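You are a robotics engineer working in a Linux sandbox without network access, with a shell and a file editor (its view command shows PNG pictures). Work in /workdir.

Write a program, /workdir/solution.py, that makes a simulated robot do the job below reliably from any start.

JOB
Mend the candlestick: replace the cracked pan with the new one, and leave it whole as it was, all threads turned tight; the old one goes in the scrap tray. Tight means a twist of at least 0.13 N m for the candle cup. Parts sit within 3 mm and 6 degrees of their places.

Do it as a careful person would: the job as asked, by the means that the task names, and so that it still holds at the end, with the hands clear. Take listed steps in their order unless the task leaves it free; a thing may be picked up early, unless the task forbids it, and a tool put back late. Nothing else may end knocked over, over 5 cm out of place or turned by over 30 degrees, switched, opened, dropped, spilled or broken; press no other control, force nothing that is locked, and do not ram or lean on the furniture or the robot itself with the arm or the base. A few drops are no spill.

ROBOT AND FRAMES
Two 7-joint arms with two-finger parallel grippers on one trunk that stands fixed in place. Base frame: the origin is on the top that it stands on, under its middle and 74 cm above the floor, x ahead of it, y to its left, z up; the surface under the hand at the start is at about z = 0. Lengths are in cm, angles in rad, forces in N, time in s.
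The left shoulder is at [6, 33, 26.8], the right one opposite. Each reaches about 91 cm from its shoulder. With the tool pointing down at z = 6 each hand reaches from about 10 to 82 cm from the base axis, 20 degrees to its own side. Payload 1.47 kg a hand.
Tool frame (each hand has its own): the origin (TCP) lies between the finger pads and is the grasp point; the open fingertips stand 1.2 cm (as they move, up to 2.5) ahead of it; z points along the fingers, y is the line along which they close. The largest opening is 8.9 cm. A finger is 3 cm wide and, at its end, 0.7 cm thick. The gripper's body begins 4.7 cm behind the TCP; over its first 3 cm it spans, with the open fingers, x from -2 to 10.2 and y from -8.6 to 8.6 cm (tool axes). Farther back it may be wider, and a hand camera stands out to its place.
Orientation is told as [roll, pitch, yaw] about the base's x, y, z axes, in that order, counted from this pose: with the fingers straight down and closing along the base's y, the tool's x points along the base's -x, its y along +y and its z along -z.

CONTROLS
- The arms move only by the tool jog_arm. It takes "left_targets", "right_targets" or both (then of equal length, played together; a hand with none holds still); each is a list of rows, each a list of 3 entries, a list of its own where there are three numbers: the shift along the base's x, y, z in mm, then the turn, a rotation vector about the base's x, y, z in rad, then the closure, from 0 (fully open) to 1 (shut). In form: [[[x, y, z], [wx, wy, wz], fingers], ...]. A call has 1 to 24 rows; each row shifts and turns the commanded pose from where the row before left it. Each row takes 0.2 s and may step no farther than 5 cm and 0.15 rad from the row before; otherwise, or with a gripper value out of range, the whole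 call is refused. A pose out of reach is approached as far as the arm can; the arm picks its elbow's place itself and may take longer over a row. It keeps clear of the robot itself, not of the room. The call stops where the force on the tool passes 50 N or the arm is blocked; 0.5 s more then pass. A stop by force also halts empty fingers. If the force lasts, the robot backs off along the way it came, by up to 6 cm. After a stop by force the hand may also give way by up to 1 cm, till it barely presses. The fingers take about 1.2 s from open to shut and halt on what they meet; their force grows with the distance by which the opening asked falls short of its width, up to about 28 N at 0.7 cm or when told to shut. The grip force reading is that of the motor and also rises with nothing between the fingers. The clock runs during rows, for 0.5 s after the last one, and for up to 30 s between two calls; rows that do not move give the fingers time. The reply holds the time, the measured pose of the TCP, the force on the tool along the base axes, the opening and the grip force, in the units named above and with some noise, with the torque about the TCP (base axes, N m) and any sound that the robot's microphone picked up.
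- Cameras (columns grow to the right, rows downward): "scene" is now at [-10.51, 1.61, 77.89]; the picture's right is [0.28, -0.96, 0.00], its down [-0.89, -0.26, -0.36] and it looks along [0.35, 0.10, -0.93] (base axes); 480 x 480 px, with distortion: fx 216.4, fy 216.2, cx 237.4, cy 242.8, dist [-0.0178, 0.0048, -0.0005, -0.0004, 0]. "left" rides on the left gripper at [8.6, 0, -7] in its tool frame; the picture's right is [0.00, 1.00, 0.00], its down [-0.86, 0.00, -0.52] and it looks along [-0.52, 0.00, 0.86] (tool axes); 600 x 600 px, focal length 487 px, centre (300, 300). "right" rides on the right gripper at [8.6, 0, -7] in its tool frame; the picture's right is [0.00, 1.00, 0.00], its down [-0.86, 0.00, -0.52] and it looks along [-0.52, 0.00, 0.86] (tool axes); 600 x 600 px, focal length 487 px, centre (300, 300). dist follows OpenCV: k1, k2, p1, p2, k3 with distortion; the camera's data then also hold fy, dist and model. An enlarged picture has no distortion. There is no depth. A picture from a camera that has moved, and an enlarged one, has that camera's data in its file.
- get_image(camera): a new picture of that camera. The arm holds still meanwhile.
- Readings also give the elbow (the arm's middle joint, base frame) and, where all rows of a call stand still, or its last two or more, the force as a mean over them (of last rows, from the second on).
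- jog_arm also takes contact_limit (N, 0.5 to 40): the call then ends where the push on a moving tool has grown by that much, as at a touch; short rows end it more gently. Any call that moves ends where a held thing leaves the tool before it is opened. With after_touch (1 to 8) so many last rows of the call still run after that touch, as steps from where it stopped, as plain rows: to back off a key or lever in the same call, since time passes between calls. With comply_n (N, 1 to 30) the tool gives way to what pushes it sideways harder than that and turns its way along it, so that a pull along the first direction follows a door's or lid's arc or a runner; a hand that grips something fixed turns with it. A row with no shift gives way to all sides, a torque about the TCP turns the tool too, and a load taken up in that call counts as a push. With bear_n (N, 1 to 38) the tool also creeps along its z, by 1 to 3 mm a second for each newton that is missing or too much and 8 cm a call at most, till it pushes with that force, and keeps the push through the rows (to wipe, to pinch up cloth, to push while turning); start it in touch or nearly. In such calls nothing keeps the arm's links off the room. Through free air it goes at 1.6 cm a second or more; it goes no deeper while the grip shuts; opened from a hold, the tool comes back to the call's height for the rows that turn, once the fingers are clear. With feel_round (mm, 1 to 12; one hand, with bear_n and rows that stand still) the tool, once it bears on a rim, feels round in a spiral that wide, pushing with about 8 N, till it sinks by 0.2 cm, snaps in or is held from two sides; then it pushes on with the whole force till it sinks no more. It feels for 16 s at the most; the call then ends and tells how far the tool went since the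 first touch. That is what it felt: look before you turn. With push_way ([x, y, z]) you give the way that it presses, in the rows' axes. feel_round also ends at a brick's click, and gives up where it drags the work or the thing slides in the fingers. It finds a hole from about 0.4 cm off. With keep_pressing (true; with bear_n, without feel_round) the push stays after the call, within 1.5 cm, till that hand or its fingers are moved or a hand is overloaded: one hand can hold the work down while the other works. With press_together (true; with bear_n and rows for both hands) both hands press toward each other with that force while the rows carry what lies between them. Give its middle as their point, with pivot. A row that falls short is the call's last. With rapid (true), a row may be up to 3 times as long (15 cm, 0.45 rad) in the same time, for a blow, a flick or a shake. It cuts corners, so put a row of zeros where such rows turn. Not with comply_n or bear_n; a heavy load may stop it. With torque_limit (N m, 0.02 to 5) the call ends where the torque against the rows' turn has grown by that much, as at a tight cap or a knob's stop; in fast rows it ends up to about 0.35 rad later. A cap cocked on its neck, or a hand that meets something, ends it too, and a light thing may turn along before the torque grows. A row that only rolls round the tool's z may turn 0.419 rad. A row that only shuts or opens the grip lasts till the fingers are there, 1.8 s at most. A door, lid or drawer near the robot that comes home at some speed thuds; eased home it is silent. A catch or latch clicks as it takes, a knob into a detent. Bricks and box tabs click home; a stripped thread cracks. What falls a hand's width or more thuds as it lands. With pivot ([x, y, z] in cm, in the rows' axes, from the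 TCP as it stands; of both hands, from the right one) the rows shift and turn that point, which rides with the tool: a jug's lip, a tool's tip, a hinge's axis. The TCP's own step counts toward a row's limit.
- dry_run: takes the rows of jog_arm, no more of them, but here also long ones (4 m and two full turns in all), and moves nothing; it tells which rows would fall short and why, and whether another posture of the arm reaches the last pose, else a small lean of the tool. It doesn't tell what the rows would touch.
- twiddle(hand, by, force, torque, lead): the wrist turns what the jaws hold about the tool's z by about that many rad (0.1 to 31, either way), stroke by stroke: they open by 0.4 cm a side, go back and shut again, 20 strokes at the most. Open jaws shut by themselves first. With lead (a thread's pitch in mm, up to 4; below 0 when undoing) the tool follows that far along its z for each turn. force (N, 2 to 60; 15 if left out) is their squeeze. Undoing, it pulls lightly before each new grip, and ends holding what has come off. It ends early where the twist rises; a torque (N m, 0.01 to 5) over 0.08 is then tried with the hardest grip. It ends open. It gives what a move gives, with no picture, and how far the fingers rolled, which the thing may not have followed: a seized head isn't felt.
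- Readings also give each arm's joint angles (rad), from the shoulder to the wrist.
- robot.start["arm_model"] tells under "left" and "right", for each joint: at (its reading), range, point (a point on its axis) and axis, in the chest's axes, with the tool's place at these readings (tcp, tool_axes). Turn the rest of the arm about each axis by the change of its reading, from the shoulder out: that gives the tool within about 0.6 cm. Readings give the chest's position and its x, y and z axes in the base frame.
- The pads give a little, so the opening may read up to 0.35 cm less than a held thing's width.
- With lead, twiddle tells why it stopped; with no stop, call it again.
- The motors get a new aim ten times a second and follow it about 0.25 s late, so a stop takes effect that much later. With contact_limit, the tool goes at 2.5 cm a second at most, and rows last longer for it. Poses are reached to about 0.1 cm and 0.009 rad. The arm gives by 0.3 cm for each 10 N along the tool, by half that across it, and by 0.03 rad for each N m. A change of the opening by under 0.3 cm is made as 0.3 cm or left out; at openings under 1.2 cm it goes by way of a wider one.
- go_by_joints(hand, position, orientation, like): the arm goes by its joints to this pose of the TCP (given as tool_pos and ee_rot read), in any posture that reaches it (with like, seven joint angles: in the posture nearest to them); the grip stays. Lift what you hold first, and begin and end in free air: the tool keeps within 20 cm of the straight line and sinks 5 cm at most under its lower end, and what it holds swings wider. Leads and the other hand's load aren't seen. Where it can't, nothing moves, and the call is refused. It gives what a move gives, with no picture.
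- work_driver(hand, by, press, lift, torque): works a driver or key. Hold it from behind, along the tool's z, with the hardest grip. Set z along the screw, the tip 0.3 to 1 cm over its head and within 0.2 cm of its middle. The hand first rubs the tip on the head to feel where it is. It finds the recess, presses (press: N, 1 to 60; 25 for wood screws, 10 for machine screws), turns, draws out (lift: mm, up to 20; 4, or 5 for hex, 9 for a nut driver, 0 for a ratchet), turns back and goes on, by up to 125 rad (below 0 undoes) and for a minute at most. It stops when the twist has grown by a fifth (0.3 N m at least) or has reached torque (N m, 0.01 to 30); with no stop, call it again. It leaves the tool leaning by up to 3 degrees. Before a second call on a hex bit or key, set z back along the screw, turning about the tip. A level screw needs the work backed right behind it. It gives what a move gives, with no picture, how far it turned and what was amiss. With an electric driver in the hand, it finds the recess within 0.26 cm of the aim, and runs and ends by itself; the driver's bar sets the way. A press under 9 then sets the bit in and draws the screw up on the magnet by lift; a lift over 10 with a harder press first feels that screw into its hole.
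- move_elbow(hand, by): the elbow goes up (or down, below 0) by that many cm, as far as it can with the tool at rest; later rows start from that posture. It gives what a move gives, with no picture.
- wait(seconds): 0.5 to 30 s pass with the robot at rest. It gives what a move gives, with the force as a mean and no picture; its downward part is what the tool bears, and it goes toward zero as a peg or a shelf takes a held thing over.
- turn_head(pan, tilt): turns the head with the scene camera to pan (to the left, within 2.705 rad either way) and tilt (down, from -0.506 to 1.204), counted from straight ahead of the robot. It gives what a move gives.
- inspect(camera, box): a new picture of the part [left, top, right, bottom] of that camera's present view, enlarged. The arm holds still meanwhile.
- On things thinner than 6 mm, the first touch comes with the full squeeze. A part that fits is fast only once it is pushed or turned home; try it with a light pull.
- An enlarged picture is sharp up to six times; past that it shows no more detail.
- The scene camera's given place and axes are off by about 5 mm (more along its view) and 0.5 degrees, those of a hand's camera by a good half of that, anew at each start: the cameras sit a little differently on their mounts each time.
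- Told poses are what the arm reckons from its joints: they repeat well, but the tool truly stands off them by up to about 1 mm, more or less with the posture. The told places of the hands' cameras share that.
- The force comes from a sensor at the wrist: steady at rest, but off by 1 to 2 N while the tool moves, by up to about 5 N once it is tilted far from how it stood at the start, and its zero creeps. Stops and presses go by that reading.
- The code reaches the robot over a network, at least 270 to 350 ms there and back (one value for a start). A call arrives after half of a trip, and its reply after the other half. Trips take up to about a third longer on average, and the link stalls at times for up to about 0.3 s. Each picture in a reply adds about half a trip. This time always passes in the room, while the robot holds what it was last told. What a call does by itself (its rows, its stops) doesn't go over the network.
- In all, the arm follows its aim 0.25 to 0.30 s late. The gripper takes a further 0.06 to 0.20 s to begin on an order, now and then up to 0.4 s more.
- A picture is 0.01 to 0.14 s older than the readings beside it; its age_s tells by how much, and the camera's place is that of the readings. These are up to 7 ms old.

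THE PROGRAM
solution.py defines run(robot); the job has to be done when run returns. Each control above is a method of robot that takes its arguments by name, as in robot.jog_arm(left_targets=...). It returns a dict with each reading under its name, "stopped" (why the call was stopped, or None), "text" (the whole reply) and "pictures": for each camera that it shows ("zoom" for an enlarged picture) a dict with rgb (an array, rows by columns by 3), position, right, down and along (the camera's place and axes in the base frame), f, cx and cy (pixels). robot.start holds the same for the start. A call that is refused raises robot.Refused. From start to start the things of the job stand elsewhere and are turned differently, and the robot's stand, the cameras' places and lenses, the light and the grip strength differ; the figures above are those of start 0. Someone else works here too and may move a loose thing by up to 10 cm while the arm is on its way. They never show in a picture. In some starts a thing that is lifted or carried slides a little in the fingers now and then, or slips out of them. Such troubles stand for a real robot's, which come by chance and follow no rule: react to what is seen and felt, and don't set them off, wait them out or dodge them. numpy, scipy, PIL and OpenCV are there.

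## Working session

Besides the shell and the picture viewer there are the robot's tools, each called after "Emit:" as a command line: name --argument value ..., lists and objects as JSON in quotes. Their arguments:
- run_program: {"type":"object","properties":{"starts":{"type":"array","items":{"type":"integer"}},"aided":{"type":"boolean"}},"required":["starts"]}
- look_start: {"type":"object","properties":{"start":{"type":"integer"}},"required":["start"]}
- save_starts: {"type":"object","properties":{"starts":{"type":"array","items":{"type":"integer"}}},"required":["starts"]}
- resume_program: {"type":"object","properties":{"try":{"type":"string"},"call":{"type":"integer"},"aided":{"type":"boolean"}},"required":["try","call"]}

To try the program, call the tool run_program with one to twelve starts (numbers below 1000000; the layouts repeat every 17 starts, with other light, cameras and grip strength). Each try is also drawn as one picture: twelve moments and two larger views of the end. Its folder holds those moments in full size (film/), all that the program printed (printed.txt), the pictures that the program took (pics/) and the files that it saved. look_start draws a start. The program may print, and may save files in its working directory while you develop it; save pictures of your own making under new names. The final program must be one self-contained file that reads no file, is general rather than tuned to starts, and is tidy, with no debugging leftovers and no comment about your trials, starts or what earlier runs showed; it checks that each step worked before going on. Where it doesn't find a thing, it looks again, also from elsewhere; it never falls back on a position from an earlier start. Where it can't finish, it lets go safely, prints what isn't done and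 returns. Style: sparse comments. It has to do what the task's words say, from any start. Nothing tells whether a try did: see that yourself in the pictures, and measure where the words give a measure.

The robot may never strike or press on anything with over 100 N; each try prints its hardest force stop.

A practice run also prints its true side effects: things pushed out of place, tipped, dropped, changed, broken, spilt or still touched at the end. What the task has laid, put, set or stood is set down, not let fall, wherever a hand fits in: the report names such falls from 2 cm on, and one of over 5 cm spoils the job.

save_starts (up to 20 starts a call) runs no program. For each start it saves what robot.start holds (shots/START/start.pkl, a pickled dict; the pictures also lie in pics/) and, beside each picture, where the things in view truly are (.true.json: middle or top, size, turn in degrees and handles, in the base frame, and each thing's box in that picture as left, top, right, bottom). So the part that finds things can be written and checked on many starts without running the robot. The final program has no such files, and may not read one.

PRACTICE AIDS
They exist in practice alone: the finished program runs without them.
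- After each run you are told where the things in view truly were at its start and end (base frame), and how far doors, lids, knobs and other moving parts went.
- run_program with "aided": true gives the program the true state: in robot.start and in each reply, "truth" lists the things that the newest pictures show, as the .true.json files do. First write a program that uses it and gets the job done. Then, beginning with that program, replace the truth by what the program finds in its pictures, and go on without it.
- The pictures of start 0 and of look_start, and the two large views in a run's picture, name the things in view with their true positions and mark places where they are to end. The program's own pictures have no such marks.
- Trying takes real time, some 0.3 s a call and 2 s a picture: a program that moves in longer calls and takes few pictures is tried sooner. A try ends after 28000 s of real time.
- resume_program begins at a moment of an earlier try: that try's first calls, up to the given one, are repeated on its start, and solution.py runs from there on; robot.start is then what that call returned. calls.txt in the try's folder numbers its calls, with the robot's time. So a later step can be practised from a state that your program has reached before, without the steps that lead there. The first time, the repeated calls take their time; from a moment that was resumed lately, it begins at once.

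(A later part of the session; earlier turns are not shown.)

```bash
cd /workdir && wc -l dev/src/* && cat dev/build.py && cat solution.py && cat dev/src/d_job.py
```

```text
  425 dev/src/a_vision.py
  276 dev/src/b_things.py
  182 dev/src/c_arm.py
  474 dev/src/d_job.py
 1357 total
import sys,glob,re
s=''.join(open(f).read() for f in sorted(glob.glob('/workdir/dev/src/*.py')))
if 'final' in sys.argv: s=''.join(l for l in s.splitlines(True) if not l.strip().startswith('note('))
else:
    for extra in sys.argv[1:]: s+='\n\n'+open(f'/workdir/dev/{extra}.py').read()
    s+=open('/workdir/dev/hook.py').read()
open('/workdir/solution.py','w').write(s); compile(s,'solution.py','exec'); print(len(s.splitlines()),'lines')
def run(robot):
    robot.get_image(camera='left')


MIDDLE = np.array([29.0, 0, 0])
TWISTS, PITCHES = np.linspace(-2.6, 2.6, 27), (0, -0.3, -0.47, -0.6, 0.4, 0.8)
STROKE, THREAD_LEAD = 3.2, 0.125
TIGHT = 0.22
NUDGES = [NONE, NONE, NONE, *0.12 * circle(4), *0.22 * circle(6)]
# The mast and the shoulders as upright cylinders: (x, y, top, radius).
ROBOT = np.array([[0, 0, 80, 6], [6, 33, 45, 12], [6, -33, 45, 12]])
# The gripper's body, the wrist and the camera, as boxes in the tool's frame.
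HAND = [((-2.5, -5.2, -7), (2.5, 5.2, -4.6)), ((-3.2, -5.2, -11), (3.2, 5.2, -7)),
        ((-3.8, -4.5, -22), (3.8, 4.5, -11)), ((-5, -5, -31), (5, 5, -22)), ((3, -1.5, -11), (10.5, 1.5, -6))]
HAND_POINTS = np.array([p for box in HAND for p in product(*np.linspace(*box, 6).T)])
# The forearm ends somewhere on this ring round the wrist.
WRIST_RING, FOREARM_RADIUS = 7.6 * circle(16) - WRIST_LENGTH * Z, 4.5


def finger_points(opening):
    return [(x, side * (opening / 2 + out), z) for x in (-1.5, 0, 1.5) for side in (-1, 1)
            for out, z in ((0, 2.3), (0.7, 2.3), (1.5, 0.5), (1.5, -2), (3, -3.5), (4.6, -5.5))]


def gaps(points, cylinders):
    return np.maximum(cdist(points[:, :2], cylinders[:, :2]) - cylinders[:, 3], points[:, 2:] - cylinders[:, 2])


class Job:
    def __init__(self, robot):
        self.robot, self.arms = robot, [Arm(robot, 'left'), Arm(robot, 'right')]
        self.arm, self.board, self.failed, self.spots = self.arms[0], None, [], []
        self.parts = [Pan('cracked pan'), Pan('new pan'), Cup('candle cup'), Candle('candle')]
        self.old_pan, self.new_pan, self.cup, self.candle = self.parts
        self.stem, self.block, self.tray = Stem(self.parts), Block(), Tray()

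    # Moving about

    def stack(self):
        return [self.stem] + [part for part in self.parts if part.mounted]

    def obstacles(self, *but):
        rows = [[*self.board(np.add(PEG_ON_BOARD, 1.3 * Z)), 0.5]]
        for thing in self.stem, self.block, self.tray, *self.parts:
            if thing not in but and thing is not self.arm.load:
                rows += thing.obstacles()
        return np.array(rows)

    def room(self, pose, opening, obstacles):
        """The least room round the hand and the forearm. The leaflet behind the board counts for less."""
        body, wrist = pose(HAND_POINTS), wrist_of(pose)
        hand = np.vstack([body, pose(finger_points(opening))])
        back = unit(at_height(self.arm.shoulder - wrist, 0)) + 0.4 * Z
        forearm = np.vstack([pose(WRIST_RING), wrist + np.outer([12, 18, 24], back) - 4 * Z])
        _, depth, height = self.board.inverse()(hand).T
        return min(gaps(hand, np.vstack([obstacles, ROBOT])).min(), body[:, 2].min() - 0.6,
                   min(gaps(forearm, obstacles).min(), forearm[:, 2].min() - BOARD_TOP) - FOREARM_RADIUS,
                   1 + 0.25 * np.maximum(15.5 + 0.4 * height - depth, height - 27).min())

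    def ground(self, points):
        """The height of the table, board, tray or foot under the points."""
        foot = np.interp(apart(points, self.stem.pose.p), [2.5, 5.3, 5.4], [2.2, 0.6, 0])
        return BOARD_TOP * self.on_board(points, 0.5) + foot + TRAY_FLOOR * (apart(points, self.tray.pose.p) < 5.5)

    def rate(self, poses, opening, *but):
        """For each tool pose, the room that the hand has, and a cost that grows as hand or arm gets cramped."""
        obstacles = self.obstacles(*but)
        rooms = np.array([self.room(pose, opening, obstacles) for pose in poses])
        spans = np.linalg.norm([wrist_of(pose) - self.arm.shoulder for pose in poses], axis=1)
        return rooms, 0.25 * (30 - spans).clip(0) + 0.5 * (spans - FARTHEST + 3).clip(0) - 4 * np.tanh(rooms)

    def roomiest(self, poses, costs, opening, *but):
        """Of these tool poses, a new one in reach with room for the hand, little twist and little cost."""
        rooms, cramp = self.rate(poses, opening, *but)
        twists = np.abs([self.arm.attitude(pose)[1] for pose in poses])
        tried = list(self.failed)
        for i in np.argsort(0.2 * twists + cramp + costs):
            pose = poses[i]
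            if rooms[i] > -0.3 and twists[i] < 2.75 and not any(map(pose.resembles, tried)):
                note('room', rooms[i], twists[i], self.arm.attitude(pose)[0], np.broadcast_to(costs, len(poses))[i])
                if self.arm.can_pass(self.over(pose), pose):
                    return pose
                tried.append(pose)
        self.failed.clear()
        raise OutOfReach(f'the {self.arm.side} hand has no way there')

    def cruise_height(self):
        if self.candle.mounted or self.candle.lost or not self.candle.pose:
            top = CANDLE_SEAT + self.candle.height + 0.3
        else:
            top = THREAD_START + self.cup.height if self.cup.mounted or self.cup.lost else STUD_TOP
        hang = np.linalg.norm(self.arm.load.hold.p) if self.arm.load else 0
        return BOARD_TOP + top + 3 + max(hang, 2.5)

    def over(self, pose):
        return Pose(at_height(pose.p, self.cruise_height()), pose.R)

    def rise(self):
        if self.arm.tool.p[2] < self.cruise_height() - 0.5:
            self.arm.shift((self.cruise_height() - self.arm.tool.p[2]) * Z)

    def travel(self, pose):
        self.rise()
        self.arm.go(self.over(pose))

    def park(self, arm):
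        rest = arm.pose(np.array([28, 54 * arm.sign, HIGH]), -0.8 * arm.sign)
        if apart(arm.tool.p, rest.p) > 1:
            if arm is self.arm:
                self.rise()
            arm.go(rest)

    def use(self, arm):
        if arm is not self.arm and not self.arm.load:
            self.park(self.arm)
            self.arm = arm

    # Finding things

    def scene_view(self):
        for arm in self.arms:
            self.park(arm)
        u, v = View(self.robot.start['pictures']['scene'], np.zeros(6)).project(MIDDLE).astype(int).tolist()
        reply = self.robot.inspect(camera='scene', box=[u - 105, v - 105, u + 105, v + 105])
        return View(reply['pictures']['zoom'], np.zeros(6))

    def look_round(self, point):
        """Three views from over a point, each from another side."""
        arm = self.arm
        first = np.copysign(STROKE / 2, arm.twist)
        with suppress(OutOfReach):
            self.travel(arm.pose(arm.vantage(point), first))
        views = [arm.look()]
        for _ in range(2):
            arm.roll(-first)
            views.append(arm.look())
        return views

    def overviews(self):
        yield self.scene_view()
        for y in 0, 18, -18:
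            yield from self.look_round(MIDDLE + y * Y)

    def on_board(self, places, margin):
        x, y, _ = np.moveaxis(self.board.inverse()(places), -1, 0)
        return (abs(x) < 27 + margin) & (y > -13 - margin) & (y < 13 + min(margin, 4))

    def search(self, thing, view, *patch):
        """Guesses from one view, leaving out what is known to be something else."""
        def allowed(places):
            free = self.on_board(places, 35)
            if thing is self.cup:
                free &= ~self.stem.covers(places, view.camera.p) & (apart(places, self.block.pose.p) > 3)
            for pan in self.old_pan, self.new_pan:
                if isinstance(thing, Pan) and pan is not thing:
                    free &= apart(places, view.seen_at(pan.pose.p + Z, BOARD_TOP + 1.2)) > 4
            return free
        return thing.guesses(view, *patch, allowed)

    def guesses(self, thing):
        """Where a thing may be: where it was, where it belongs, close by, then anywhere on the table."""
        last = thing.pose
        yield last
        if thing in self.parts and (thing.mounted or thing.lost):
            self.locate(self.stem)
            yield self.stem.pose.raised(thing.seat)
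        for view in self.look_round(last.p):
            yield from self.search(thing, view, last.p, 14, 14)
        for view in self.overviews():
            yield from self.search(thing, view, MIDDLE, 22, 44)
        for arm in self.arms:
            self.use(arm)
            for view in self.look_round(MIDDLE + 42 * arm.sign * Y):
                yield from self.search(thing, view, MIDDLE + 48 * arm.sign * Y, 22, 20)

    def examine(self, thing, guess, measure):
        """Measure a thing from over the guess; tells whether it is there."""
        for _ in range(3):
            pose, quality = measure(self.look_round(thing.middle(guess)), guess)
            note('examine', thing.name, pose.p, np.degrees(pose.lean), quality, pose.p - guess.p)
            if quality < thing.enough:
                return False
            if apart(thing.middle(pose), thing.middle(guess)) < 2:
                thing.pose, thing.lost = pose, False
                return True
            guess = pose
        return False

    def locate(self, thing, *bound_for):
        """Find a thing with an arm that reaches it and, if it can, where it is bound for."""
        for guess in self.guesses(thing):
            points = (thing.middle(guess), *bound_for)
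            self.use(max(self.arms, key=lambda arm: [arm.reaches(point) for point in points]))
            if self.examine(thing, guess, thing.measure):
                return
        raise Mishap(f'the {thing.name} is not to be seen')

    def survey(self):
        for view in self.overviews():
            self.board, score = find_board(view, MIDDLE, 14, 18)
            if score > 0.5:
                break
        else:
            raise Mishap('the board is not to be seen')
        self.block.pose = Pose(self.board(BLOCK_ON_BOARD), self.board.R)
        self.stem.pose = find_foot(view, MIDDLE, 22, 40, lambda p: self.on_board(p, 4))[0]
        self.tray.pose = find_tray([view], MIDDLE, 22, 40, lambda p: self.on_board(p, 8))[0]
        self.new_pan.pose = find_pan(view, MIDDLE, 22, 40,
                                     lambda p: self.on_board(p, 8) & (apart(p, self.stem.pose.p) > 6))[0]
        for arm in reversed(self.arms):
            self.use(arm)
            if not any(self.examine(self.stem, guess, self.stem.calibrate) for guess in self.guesses(self.stem)):
                raise Mishap('the candlestick is not to be seen')
        for part in self.old_pan, self.cup, self.candle:
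            part.pose = self.stem.pose.raised(part.seat)

    # Taking and placing

    def free_spot(self):
        """A handy place on the board, far from everything, and not one that was used just before."""
        obstacles = np.vstack([self.obstacles(), ROBOT])
        places = self.board(lattice(X, 22, Y, 8, 1).reshape(-1, 3))
        room = (apart(places[:, None], obstacles[:, :3]) - obstacles[:, 3] - 0.4 * obstacles[:, 2].clip(0, 15)).min(1)
        handy = (15 - abs(apart(places, self.arm.shoulder) - 45)).clip(None, 0)
        used = sum(apart(places, spot) < 4 for spot in self.spots[-3:])
        self.spots.append(places[np.argmax(room + handy - 5 * used)])
        return Aside(Spot(self.spots[-1]), 0)

    def grasp(self, part, height, twist, pitch=0.0):
        """The tool pose that takes a part across its axis, with the fingertips clear of the ground."""
        point, axis = part.pose(height * Z), part.pose.axis
        pose = self.arm.pose(point, twist, pitch)
        if part.pose.lean > 0.15:
            across = pose.R[:, 1]
            pose = pose.turned(swing(across, across - (across @ axis) * axis), point)
        pose = pose @ Pose((0.4 * np.sign(pitch), 0, -PAD))
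        tips = pose(list(product((-1.5, 1.5), np.array([-1, 1]) * (part.opening / 2 + 0.4), [part.tips])))
        return pose + max(0, np.max(self.ground(tips) + 0.15 - tips[:, 2])) * Z

    def best_grasp(self, part):
        """Deep and square to the part if there is room; else slanted, so that it can be stood up."""
        poses, costs = [], []
        for height, *way in product(part.grip_heights, TWISTS, PITCHES):
            pose = self.grasp(part, height, *way)
            hold = pose.inverse() @ part.pose
            pitch, (_, aside, shallow) = pitch_of(hold), hold(height * Z) - PAD * Z
            if shallow < 1.15 and abs(aside) < 0.4:
                poses.append(pose)
                costs.append(3 * np.sqrt(abs(pitch)) + 1.3 * abs(next_tilt(pitch)) + 2 * shallow
                             + abs(pose.R[2, 1]) + 0.1 * (height - part.grip_height) ** 2)
        return self.roomiest(poses, costs, part.opening, *(self.stack() if part.mounted else [part]))

    def reach_for(self, part, grasp):
        """Bring the open fingers round a part, making sure that it is still there."""
        arm = self.arm
        self.rise()
        arm.open(part.opening)
        self.travel(grasp)
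        above = Pose(at_height(grasp.p, max(row[2] for row in part.obstacles()) + 3.8), grasp.R)
        for pose in (above, grasp) if above.p[2] < arm.tool.p[2] - 2 else (grasp,):
            arm.go(pose, contact_limit=5)
            seen, quality = part.refine([arm.look()], part.pose)
            note('reach', part.name, seen.p - part.pose.p, quality, arm.tool.p - pose.p)
            if quality < 0.2 or apart(part.middle(seen), part.middle(part.pose)) > 0.6:
                raise Mishap(f'the {part.name} has moved')
        arm.go(grasp)

    def lift(self, part):
        """Draw a gripped part up gently; tells whether it came free."""
        arm, start = self.arm, self.arm.tool.p[2]
        arm.carry(part)
        for _ in range(2):
            if not arm.shift((start + 1 - arm.tool.p[2]) * Z, 0.1, contact_limit=4):
                arm.shift(2 * Z, 0.5)
                self.rise()
                arm.check_load()
                return True
        arm.shift((start - arm.tool.p[2]) * Z, 0.1, contact_limit=3)
        arm.open(part.release)
        return False

    def pick_up(self, part):
        self.failed.append(self.best_grasp(part))
        self.reach_for(part, self.failed[-1])
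        self.arm.grip(part)
        self.failed.clear()
        if not self.lift(part):
            raise Mishap(f'the {part.name} does not come free')

    def set_down(self, seat, tilt=0.0):
        """Lower the load onto a seat by feel and let go once it rests there.

        A tilted one is laid so that there is room to take it again from over its top."""
        arm, part, thing = self.arm, self.arm.load, seat.thing
        if thing.lost:
            self.locate(thing)

        def underside(tool):
            pose = tool @ part.hold
            return part.middle(pose) - part.half_height(tilt) * Z if tilt else pose.p

        def tool_at(twist, height=0.0):
            pose = arm.pose(seat.place, twist, part.pitch - tilt)
            return pose + (seat.place + height * Z - underside(pose))

        poses, costs = [tool_at(twist) for twist in TWISTS], 0
        if tilt:
            slants = [arm.pose(pose.p, twist, -0.6 if tilt > 0 else 0.8) for pose, twist in zip(poses, TWISTS)]
            costs = self.rate(slants, part.opening)[1]
        but = self.stack() if thing in self.stack() else []
        twist = TWISTS[poses.index(self.roomiest(poses, costs, part.release, *but))]
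        self.travel(tool_at(twist))
        for nudge in NUDGES if seat.rim else NUDGES[:2]:
            arm.go(tool_at(twist, seat.rim + 2.5), contact_limit=5)
            pose, quality = thing.refine([arm.check_load()], thing.pose)
            note('aim', thing.name, pose.p - thing.pose.p, quality)
            if quality < 0.2 or apart(pose.p, thing.pose.p) > 0.6:
                break
            thing.pose = Pose(at_height(pose.p, thing.pose.p[2]), thing.pose.R)
            for _ in range(2 if seat.rim else 0):
                arm.go(tool_at(twist, seat.rim + 0.5) + nudge, contact_limit=5)
                arm.look()
            touched = arm.shift((seat.place[2] - 2 - underside(arm.tool)[2]) * Z, 0.2, contact_limit=3)
            short = underside(arm.tool)[2] - seat.place[2]
            note('lowered', part.name, touched, short, underside(arm.tool) - seat.place, tilt)
            if touched and seat.fits(short):
                arm.open(part.opening if tilt else part.release)
                arm.shift(2 * Z, 0.5)
                self.rise()
                return
            if touched and seat.rim:
                arm.load_met(seat.place[2] + seat.rim)
            arm.shift((seat.rim + 1.5 - min(short, seat.rim)) * Z)
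        thing.lost = True
        raise Mishap(f'the {thing.name} does not take the {part.name}')

    def put_down(self):
        part = self.arm.load
        if part:
            self.set_down(self.free_spot(), next_tilt(part.pitch))

    def bring(self, part, seat):
        """Carry a part to a seat, until it is seen to rest there. One held aslant is put down and taken anew."""
        for _ in range(6):
            if not self.arm.load:
                if seat.thing.lost:
                    self.locate(seat.thing, part.pose.p)
                self.locate(part, seat.place)
                note('holds', part.name, part.pose.p - seat.place, np.degrees(part.pose.lean))
                if seat.holds(part):
                    return
                self.pick_up(part)
            if abs(part.pitch) > SLANTED:
                self.put_down()
            else:
                self.set_down(seat)
        raise Mishap(f'the {part.name} does not stay in its place')

    # The thread

    def grip_cup(self, twist):
        """With the open fingers round the cup: swing the wrist, centre on the cup from both sides and grip it.

        Gives the wrist's torque reading with empty fingers."""
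        arm, cup = self.arm, self.cup
        views = [arm.look()]
        arm.roll(twist - arm.twist)
        pose, quality = cup.refine(views + [arm.look()], cup.pose)
        note('cup', pose.p - self.stem.pose.p, np.degrees(pose.lean), quality, arm.torque)
        if quality < cup.enough or apart(pose.p, cup.pose.p) > 0.6:
            raise Mishap('the candle cup has moved')
        cup.pose = pose
        arm.go(self.grasp(cup, cup.grip_height, twist))
        idle = arm.torque
        arm.grip(cup)
        return idle

    def unscrew_cup(self):
        arm, cup = self.arm, self.cup
        self.reach_for(cup, self.grasp(cup, cup.grip_height, STROKE / 2))
        for stroke in range(16):
            self.grip_cup(-STROKE / 2)
            stopped = arm.roll(STROKE, THREAD_LEAD * STROKE / (2 * np.pi))
            if stopped or (cup.pose.p[2] < BOARD_TOP + THREAD_START - 0.04 and stroke < 9):
                arm.open(cup.release)
            elif self.lift(cup):
                return
        raise Mishap('the candle cup does not come off its thread')

    def tighten(self, idle):
        """Turn the gripped cup on in small steps, pressing the foot down; gives the twist that it took."""
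        arm, most, firm = self.arm, 0, 0
        arm.shift(-0.25 * Z)
        for _ in range(22):
            arm.jog([(NONE, -0.045 * Z)] + [(NONE, NONE)] * 3)
            note('tighten', arm.torque - idle, arm.width)
            most = max(most, arm.torque - idle)
            firm += arm.torque - idle > 0.12
            if most > TIGHT or firm > 9:
                break
        arm.shift(0.25 * Z)
        return most

    def screw_cup_down(self):
        arm, cup, idle = self.arm, self.cup, []
        self.reach_for(cup, self.grasp(cup, cup.grip_height, -STROKE / 2))
        for _ in range(20):
            idle.append(self.grip_cup(STROKE / 2))
            stopped = arm.roll(-STROKE, -THREAD_LEAD * STROKE / (2 * np.pi), 0.14, torque_limit=0.08)
            down = cup.pose.p[2] < BOARD_TOP + CUP_SEAT + 0.25
            twist = self.tighten(np.median(idle)) if stopped and down else 0
            arm.open(cup.release)
            if twist > 0.17:
                return
        raise Mishap('the candle cup does not come tight')

    # The steps

    def take_candle_out(self):
        self.bring(self.candle, Aside(self.block, 0, BLOCK_TOP))

    def take_cup_off(self):
        if not self.arm.load:
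            self.locate(self.cup)
            if not self.cup.mounted:
                return
            self.unscrew_cup()
        self.bring(self.cup, self.free_spot())

    def scrap_old_pan(self):
        self.bring(self.old_pan, InTray(self.tray, TRAY_FLOOR))

    def fit_new_pan(self):
        self.bring(self.new_pan, Seat(self.stem, PAN_SEAT, STUD_TOP - PAN_SEAT))

    def screw_cup_on(self):
        self.bring(self.cup, Seat(self.stem, THREAD_START, STUD_TOP - THREAD_START))
        self.screw_cup_down()

    def put_candle_in(self):
        depth = CANDLE_SEAT - CUP_SEAT
        self.bring(self.candle, Seat(self.cup, depth, self.cup.height - depth))

    def persist(self, step):
        last = None
        for _ in range(12):
            try:
                if isinstance(last, OutOfReach):
                    self.put_down()
                    self.arms.reverse()
                return step()
            except (Mishap, self.robot.Refused) as mishap:
                print(f'{mishap}'.capitalize() + '.')
                last = mishap
        raise last

    def mend(self):
        steps = [self.survey, self.take_candle_out, self.take_cup_off, self.scrap_old_pan,
                 self.fit_new_pan, self.screw_cup_on, self.put_candle_in]
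        try:
            while steps:
                note('STEP', steps[0].__name__)
                self.persist(steps[0])
                steps.pop(0)
            print('The candlestick is mended.')
        except (Mishap, self.robot.Refused):
            print('Not done:', ', '.join(step.__name__.replace('_', ' ') for step in steps))
        for action in self.put_down, self.rise, lambda: self.arm.shift(8 * Z):
            try:
                action()
            except (Mishap, self.robot.Refused) as mishap:
                print(f'While clearing away: {mishap}.')


def run(robot):
    Job(robot).mend()
```

```bash
cd /workdir && cat dev/src/c_arm.py dev/src/b_things.py
```

```text
DOWN = np.diag([-1.0, 1, -1])
NONE = np.zeros(3)
FULL_OPENING, WRIST_LENGTH, PAD = 8.88, 24.7, 1.2
NEAREST, FARTHEST, HIGH, ELBOW_LIMIT = 24, 69, 38, 57


class Mishap(Exception):
    pass


class OutOfReach(Mishap):
    pass


def wrist_of(tool):
    return tool.p - WRIST_LENGTH * tool.axis


def kept_from(point, centre, least, most=np.inf):
    way = at_height(point - centre, 0)
    return point + unit(way) * (np.clip(np.linalg.norm(way), least, most) - np.linalg.norm(way))


class Arm:
    """One arm. Its twist is the hand's turn from where the camera points away from the shoulder."""

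    def __init__(self, robot, side):
        self.robot, self.side, self.sign = robot, side, 1 if side == 'left' else -1
        self.shoulder = np.array([6, 33 * self.sign, 26.8])
        self.mount, self.bias = np.zeros(6), np.zeros(3)
        self.closure, self.load, self.caution = 0.0, None, {}
        self.read(robot.start)

    def read(self, reply):
        place, angles, moment, self.width, joints, self.elbow = (reply[f'{self.side}_{key}'] for key in (
            'tool_pos', 'ee_rot', 'moment', 'gripper_width', 'joint angles', 'elbow'))
        self.tool = Pose(self.bias + place, Rotation.from_euler('xyz', angles).as_matrix() @ DOWN)
        self.torque, self.wrist = moment[2], self.sign * joints[6]
        self.flipped = abs(joints[4]) > np.pi / 2 and joints[5] < 0

    def look(self):
        """A picture; the tool's pose is kept in step with the camera's."""
        view = View(self.robot.get_image(camera=self.side)['pictures'][self.side], self.mount)
        self.bias = np.clip(self.bias + view.tool.p - self.tool.p, -0.3, 0.3)
        self.tool = view.tool
        return view

    def reaches(self, point):
        return NEAREST <= apart(point, self.shoulder) <= FARTHEST

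    def vantage(self, point):
        """The nearest place where the hand can turn freely."""
        point = kept_from(kept_from(point, NONE, 18), self.shoulder * [1, -1, 1], 28)
        return kept_from(point, self.shoulder, NEAREST + 1, FARTHEST)

    def pose(self, place, twist, pitch=0.0):
        """A tool pose; a positive pitch raises the camera's side."""
        return Pose(place, turn((twist + bearing(place - self.shoulder) + np.pi) * Z) @ turn(pitch * Y) @ DOWN)

    def attitude(self, pose, near=0):
        """The lean (a rotation vector) and the twist of a tool pose."""
        lean = swing(-Z, pose.axis)
        twist = bearing(turn(-lean) @ pose.R[:, 0]) - bearing(pose.p - self.shoulder)
        return lean, near + wrap(twist - near)

    @property
    def twist(self):
        return self.attitude(self.tool, self.wrist)[1]

    def steps(self, start, target, coarse=False):
        """Steps of (shift, turn) between two tool poses, turning the way that the wrist has room for."""
        ends = []
        for pose in start, target:
            lean, twist = self.attitude(pose, self.wrist if pose is self.tool else 0)
            ends.append([*lean, twist + bearing(pose.p - self.shoulder)])
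        way, change = target.p - start.p, np.subtract(*ends)
        n = int(max(np.linalg.norm(way) / 4, (np.linalg.norm(change[:3]) + abs(change[3])) / 0.14)) + 1
        n = min(n, 8) if coarse else n
        turns = [turn(row[:3]) @ turn(row[3] * Z) for row in np.linspace(*ends, n + 1)]
        return [(way / n, turn_vector(b @ a.T)) for a, b in zip(turns, turns[1:])]

    def rows(self, steps):
        return {f'{self.side}_targets': [[(10 * way).tolist(), vector.tolist(), self.closure] for way, vector in steps]}

    def can_pass(self, *poses):
        steps = [step for a, b in zip((self.tool, *poses), poses) for step in self.steps(a, b, coarse=True)]
        return 'fall short' not in self.robot.dry_run(**self.rows(steps))['text']

    def jog(self, steps, **limits):
        """Play the steps; tells whether they were stopped. After an unforeseen stop the arm goes on gently."""
        while steps:
            n = self.safe_count(steps[:24])
            batch, steps, before = steps[:n], steps[n:], abs(self.elbow[1])
            reply = self.robot.jog_arm(**self.rows(batch), **(limits or self.caution))
            self.read(reply)
            if self.load and (self.width < self.load.width - 0.9 or 'left the tool' in str(reply['stopped'])):
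                part, self.load = self.load, None
                part.pose, part.hold, part.lost = Pose(at_height(self.tool.p, BOARD_TOP)), None, True
                raise Mishap(f'the {part.name} slipped out of the fingers')
            if reply['stopped']:
                self.caution = self.caution if limits else {'contact_limit': 10}
                return True
            if abs(self.elbow[1]) > max(before + 0.3, ELBOW_LIMIT):
                self.read(self.robot.jog_arm(**self.rows([(-way, -vector) for way, vector in batch[::-1]])))
                raise OutOfReach(f'the {self.side} elbow would swing too wide')
        return False

    def safe_count(self, steps):
        """How many steps can't swing the elbow past its limit. One that has strayed sideways is raised first."""
        sway = np.cumsum([np.linalg.norm(way) + 28 * np.linalg.norm(np.cross(vector, self.tool.axis))
                          for way, vector in steps])
        across = unit(np.cross(Z, wrist_of(self.tool) - self.shoulder))
        if sway[-1] > 6 and abs(across @ (self.elbow - self.shoulder)) > 7:
            note('elbow', across @ (self.elbow - self.shoulder), self.elbow)
            self.read(self.robot.move_elbow(hand=self.side, by=20))
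            note('elbow now', across @ (self.elbow - self.shoulder), self.elbow)
        return max(1, np.searchsorted(sway, ELBOW_LIMIT + 2 - abs(self.elbow[1])))

    def shift(self, way, step=4.0, **limits):
        n = int(np.linalg.norm(way) / step) + 1
        return self.jog([(way / n, NONE)] * n, **limits)

    def roll(self, angle, rise=0.0, step=0.4, **limits):
        n = int(abs(angle) / (step if self.tool.lean > 3.1 else 0.14)) + 1
        return self.jog([(rise / n * Z, angle / n * Z)] * n, **limits)

    def go(self, target, **limits):
        for _ in range(3):
            if self.jog(self.steps(self.tool, target), **limits):
                raise Mishap('the hand met something on its way')
            if self.flipped:
                self.unwind()
                raise Mishap(f'the {self.side} wrist had turned over')
            if np.linalg.norm(target.p - self.tool.p) < 0.3 and np.linalg.norm(target.R - self.tool.R) < 0.04:
                return
        raise OutOfReach(f'the {self.side} hand fell short of its aim')

    def unwind(self):
        """High over the table, go back to the usual posture with the elbow up."""
        self.shift(max(HIGH - self.tool.p[2], 0) * Z)
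        place = at_height(self.vantage(self.tool.p), HIGH)
        angle = bearing(place - self.shoulder)
        self.read(self.robot.go_by_joints(hand=self.side, position=place.tolist(), orientation=[0, 0, wrap(angle + np.pi)],
                                          like=[-self.sign * angle, 0, 0, 2, 0, 1.3, 0]))

    def open(self, width):
        if self.load:
            self.load.pose, self.load.hold, self.load = self.tool @ self.load.hold, None, None
        self.closure = 1 - width / FULL_OPENING
        self.jog([(NONE, NONE)])

    def grip(self, part):
        self.closure = 1.0
        self.jog([(NONE, NONE)])
        if abs(self.width - part.width) > 0.45:
            self.open(part.opening)
            raise Mishap(f'the fingers missed the {part.name}')

    def carry(self, part):
        """The pads have centred the gripped part between them."""
        hold = self.tool.inverse() @ part.pose
        self.load, part.hold = part, Pose(hold.p * [1, 0, 1], turn(swing(hold.axis, hold.axis * [1, 0, 1])) @ hold.R)

    def check_load(self):
        """Look how the carried part sits in the fingers now; gives the picture."""
        view, part = self.look(), self.load
        if abs(part.pitch) < LYING:
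            pose, quality = part.measure_held(view, self.tool @ part.hold)
            if quality > part.enough:
                part.hold = self.tool.inverse() @ pose
            note('held', part.name, part.hold.p, np.degrees(part.pitch), quality, self.width)
        return view

    def load_met(self, height):
        """The load's end has touched at this height, so there it lies on the camera's line of sight."""
        part, eye = self.load, (self.tool @ CAMERA_ON_TOOL).p
        pose = self.tool @ part.hold
        end = eye + (pose.p - eye) * (height - eye[2]) / (pose.p[2] - eye[2])
        axis = at_height(part.middle(pose) - end, part.height / 2)
        part.hold = self.tool.inverse() @ Pose(end, turn(swing(pose.axis, axis)) @ pose.R)


UPRIGHT = [1, 1, 0, 0, 0, 0]
SLANTED, LYING = 0.25, 0.7


def pitch_of(hold):
    """How far the top of a held part is turned from the wrist toward the camera."""
    return np.arctan2(hold.axis[0], -hold.axis[2])


def next_tilt(pitch):
    """The least tilt at which a hand can put down a part held at this pitch: upright, on its side or as it is."""
    if -0.85 < pitch < 1.15:
        return 0
    tilt = np.clip(np.copysign(np.pi / 2, pitch), pitch - 1, pitch + 0.55)
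    return tilt if abs(tilt) < 1.9 else pitch


class Thing:
    """guesses() searches a patch of a view, measure() finds the pose near a guess, refine() checks a known one."""

    pose, height, enough, lost = None, 0, 0.3, False

    def refine(self, views, pose):
        return pose, 1

    def middle(self, pose):
        return pose((0, 0, self.height / 2))

    def obstacles(self):
        """Upright cylinders round the thing: rows of (x, y, top, radius)."""
        return []


class Spot(Thing):
    name = 'board'

    def __init__(self, place):
        self.pose = Pose(at_height(place, BOARD_TOP))


class Stem(Thing):
    name = 'candlestick'

    def __init__(self, parts):
        self.parts = parts

    def guesses(self, view, *patch):
        pose, score = find_foot(view, *patch)
        return [pose] if score > 0.4 else []

    def measure(self, views, guess):
        return self.refine(views, Pose(np.median([find_foot(view, guess.p, 3, 3)[0].p for view in views], 0)))

    def calibrate(self, views, guess):
        """Measure the whole candlestick together with how the camera sits on its hand."""
        views[0].mount[:] = 0
        pose = Pose(np.median([find_foot(view, guess.p, 3, 3)[0].p for view in views], 0))
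        for shape in foot_shape, candlestick_shape:
            pose, quality = fit(views, shape, pose, UPRIGHT, calibrate=True, reaches=(12, 8, 4, 3, 2))
        return pose, quality

    def refine(self, views, pose):
        pose, quality = fit(views, foot_shape, pose, UPRIGHT)
        if sum(part.mounted for part in self.parts) == 1:
            by_stud, seen = fit(views, stud_shape, pose, np.multiply(UPRIGHT, 0.1), reaches=(5, 3, 2))
            note('stud', by_stud.p - pose.p, seen)
            pose = by_stud if seen > 0.3 else pose
        return pose, quality

    def covers(self, places, eye):
        """Which places are seen on the stem or behind it."""
        ray = (eye - places) / (eye - places)[..., 2:]
        return np.any([apart(places + (z - places[..., 2:]) * ray, self.pose.p) < radius
                       for z, radius in ((1.5, 4.8), (4, 2.6), (7, 2.2), (10, 2.2), (13.5, 1.5))], 0)

    def obstacles(self):
        return [[*self.pose((0, 0, top)), radius] for top, radius in ((PAN_SEAT, 1.7), (STUD_TOP, 0.5))]


class Block(Thing):
    name, lost = 'wooden block', True

    def guesses(self, view, centre, *_):
        return [Pose(find_block(view, self.pose.p, 8)[0], self.pose.R)]

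    def measure(self, views, guess):
        place = np.median([find_block(view, guess.p, 3)[0] for view in views], 0)
        return fit(views, block_shape, Pose(place, guess.R), [1, 1, 0, 0, 0, 0.1], reaches=(10, 6, 3, 2))

    def obstacles(self):
        return [[*self.pose((x, y, BLOCK_TOP)), 1.3] for x, y in product((-1.1, 1.1), repeat=2)]


class Tray(Thing):
    name, enough, lost = 'scrap tray', 0.32, True

    def guesses(self, view, *patch):
        pose, score = find_tray([view], *patch)
        return [pose] if score > 0.4 else []

    def measure(self, views, guess):
        return find_tray(views, guess.p, 4, 4)

    def obstacles(self):
        return [[*self.pose(a + TRAY_RIM * Z), 0.3] for a, _, _ in box_pattern(6.35, 5.35, 0, 0, None, 8)]


class Part(Thing):
    """A loose round part. While it is carried, hold is its pose in the tool's frame."""

    hold = None

    def __init__(self, name):
        self.name = name
        self.radius, self.height = np.max(self.profile, 0)

    @property
    def mounted(self):
        return bool(self.pose and not self.hold and not self.lost and self.pose.p[2] > PAN_SEAT)

    @property
    def pitch(self):
        return pitch_of(self.hold)

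    @property
    def grip_heights(self):
        return [self.grip_height]

    def half_height(self, tilt):
        return abs(np.cos(tilt)) * self.height / 2 + abs(np.sin(tilt)) * self.radius

    def resting(self, middle, tilt=0.0, toward=X):
        """Its pose on the board, with its top tilted that way."""
        R = turn(tilt * np.cross(Z, toward))
        return Pose(at_height(middle, BOARD_TOP + self.half_height(tilt)), R).raised(-self.height / 2)

    def measure(self, views, guess):
        """Where it is not plainly upright, try how else it may rest, on the board or on the table."""
        best = self.refine(views, scan(views, self.shape_at(guess), guess, 2, 2)[0])
        if best[1] < 0.55 or best[0].lean > LYING:
            starts = [pose + drop * Z for pose in self.alternatives(views, guess) for drop in (0, -BOARD_TOP)]
            scans = sorted((scan(views, self.shape_at(pose), pose, 2.5, 2.5) for pose in starts), key=lambda s: -s[1])
            best = best_of([best] + [self.refine(views, pose) for pose, _ in scans[:5]])
            if best[0].lean > LYING:
                pose = best[0].turned(np.pi * unit(np.cross(Z, best[0].axis)), self.middle(best[0]))
                best = best_of([best, self.refine(views, pose)])
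        return best

    def shape_at(self, pose):
        return self.shape

    def refine(self, views, pose):
        spread = [1, 1, 0.5, 0.2, 0.2, 0.2] if pose.lean > 0.1 else [1, 1, 0.5, self.wobble, self.wobble, 0]
        return fit(views, self.shape_at(pose), pose, spread, Pose(self.middle(pose)), reaches=(12, 8, 4, 2.5, 2))

    def measure_held(self, view, pose):
        """It may have slid between the pads, and turned there."""
        tool, results = view.tool, []
        for angle in 0, 0.12, -0.12, 0.25, -0.25:
            turned = pose.turned(angle * tool.R[:, 1], self.middle(pose))
            start, _ = scan([view], self.shape, turned, 0.6, 1.8, tool.R[:, 0], tool.axis)
            results.append(fit([view], self.shape, start, self.held_spread, Pose(self.middle(start), tool.R)))
            if results[0][1] > 0.6:
                break
        return best_of(results)

    def obstacles(self):
        return [[*self.pose((0, 0, h)) + self.radius * np.sin(self.pose.lean) * Z, self.radius]
                for h in np.linspace(0, self.height, int(self.height) + 1)]


class Pan(Part):
    profile, shape, seat = PAN, staticmethod(pan_shape), PAN_SEAT
    grip_height, width, opening, release, tips = 1.15, 5.7, 7.8, 7.0, 2.15
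    wobble, held_spread = 0.3, [0.3, 0.05, 1, 0.1, 0.2, 0]

    def guesses(self, view, *patch):
        ring, ring_score = find_pan(view, *patch)
        dome, dome_score = find_dome(view, *patch)
        note('blob', ring.p, ring_score, dome, dome_score)
        return [ring] * int(ring_score > 0.35) + [self.resting(dome, np.pi)] * int(dome_score > 0.5)

    def alternatives(self, views, guess):
        ways = [(0, X), (np.pi, X), *product((0.35, 0.8, np.pi - 0.35), circle(8))]
        return [self.resting(self.middle(guess), *way) for way in ways]


class Cup(Part):
    profile, shape, seat = CUP, staticmethod(cup_shape), CUP_SEAT
    grip_height, width, opening, release, tips = 2.9, 2.9, 4.8, 4.5, 2.5
    wobble, held_spread = 0.03, [0.2, 0.04, 1, 0.01, 0.05, 0]

    def guesses(self, view, *patch):
        place, score = find_cup(view, *patch)
        note('blob', place, score)
        return [Pose(at_height(place, BOARD_TOP))] if score > 0.5 else []

    def alternatives(self, views, guess):
        ways = [(0, X), (np.pi, X), *product((0.35, 2.1), circle(8)), *product((0.7, 1.1, np.pi / 2), circle(16))]
        return [self.resting(self.middle(guess), *way) for way in ways]


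class Candle(Part):
    profile, shape, seat = CANDLE, staticmethod(candle_shape), CANDLE_SEAT
    grip_height, width, opening, release, tips = 7.2, 1.9, 4.0, 3.6, 2.5
    wobble, held_spread = 0.05, [0.03, 0.03, 0.3, 0.005, 0.004, 0]

    @property
    def grip_heights(self):
        return [self.grip_height, 4.5, 2, 9.7] if self.pose.lean > 1.3 else [self.grip_height]

    def guesses(self, view, *patch):
        """A red streak is the candle lying along it, or standing at its near end."""
        points = find_red(view, *patch)
        if len(points) < 50:
            return []
        middle = points.mean(0)
        along = np.linalg.svd(points - middle, full_matrices=False)[2][0]
        near = points[np.argmin(apart(points, view.camera.p))]
        return [self.resting(middle, np.pi / 2, along), self.resting(near)]

    def alternatives(self, views, guess):
        return [pose for view in views for pose in self.guesses(view, self.middle(guess), 9, 9)]

    def shape_at(self, pose):
        return candle_shape if pose.lean > LYING else candle_top_shape

    def measure_held(self, view, pose):
        """Its lower end is the first break in the colour of its face."""
        heights = np.arange(3, -4.5, -0.05)
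        face = 0.92 * heading(bearing(pose.inverse()(view.camera.p)) + np.linspace(-0.4, 0.4, 9))
        colours = np.nan_to_num(view.colours(pose(face + heights[:, None, None] * Z)).mean(1))
        change = np.linalg.norm(colours[6:] - colours[:-6], axis=1)
        if change.max() > 0.28:
            first = np.argmax(change > 0.28)
            pose = pose.raised(heights[3 + first + np.argmax(change[first:first + 8])])
        return fit([view], candle_end_shape, pose, self.held_spread, view.tool, reaches=(4, 2.5, 2))


class Seat:
    """Where a part is to rest: so high on a thing, below a rim or tip that it passes on the way."""

    def __init__(self, thing, height, rim=0.0):
        self.thing, self.height, self.rim = thing, height, rim

    @property
    def place(self):
        return self.thing.pose(self.height * Z)

    def fits(self, short):
        """Whether a part that touches so much short of the place has gone home."""
        return short < max(0.3, 0.35 * self.rim)

    def holds(self, part):
        return apart(part.pose.p, self.place) < 0.3 and part.pose.lean < 0.08 and part.pose.p[2] - self.place[2] < 0.25


class InTray(Seat):
    def fits(self, short):
        return abs(short) < 0.3

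    def holds(self, part):
        x, y, z = self.thing.pose.inverse()(part.middle(part.pose))
        return abs(x) < 3.8 and abs(y) < 2.8 and z < TRAY_RIM - 0.8


class Aside(Seat):
    """A place to keep a part meanwhile; anywhere off the stem will do."""

    def fits(self, short):
        return short < (0.7 if self.rim else 1.5)

    def holds(self, part):
        return not part.mounted
```

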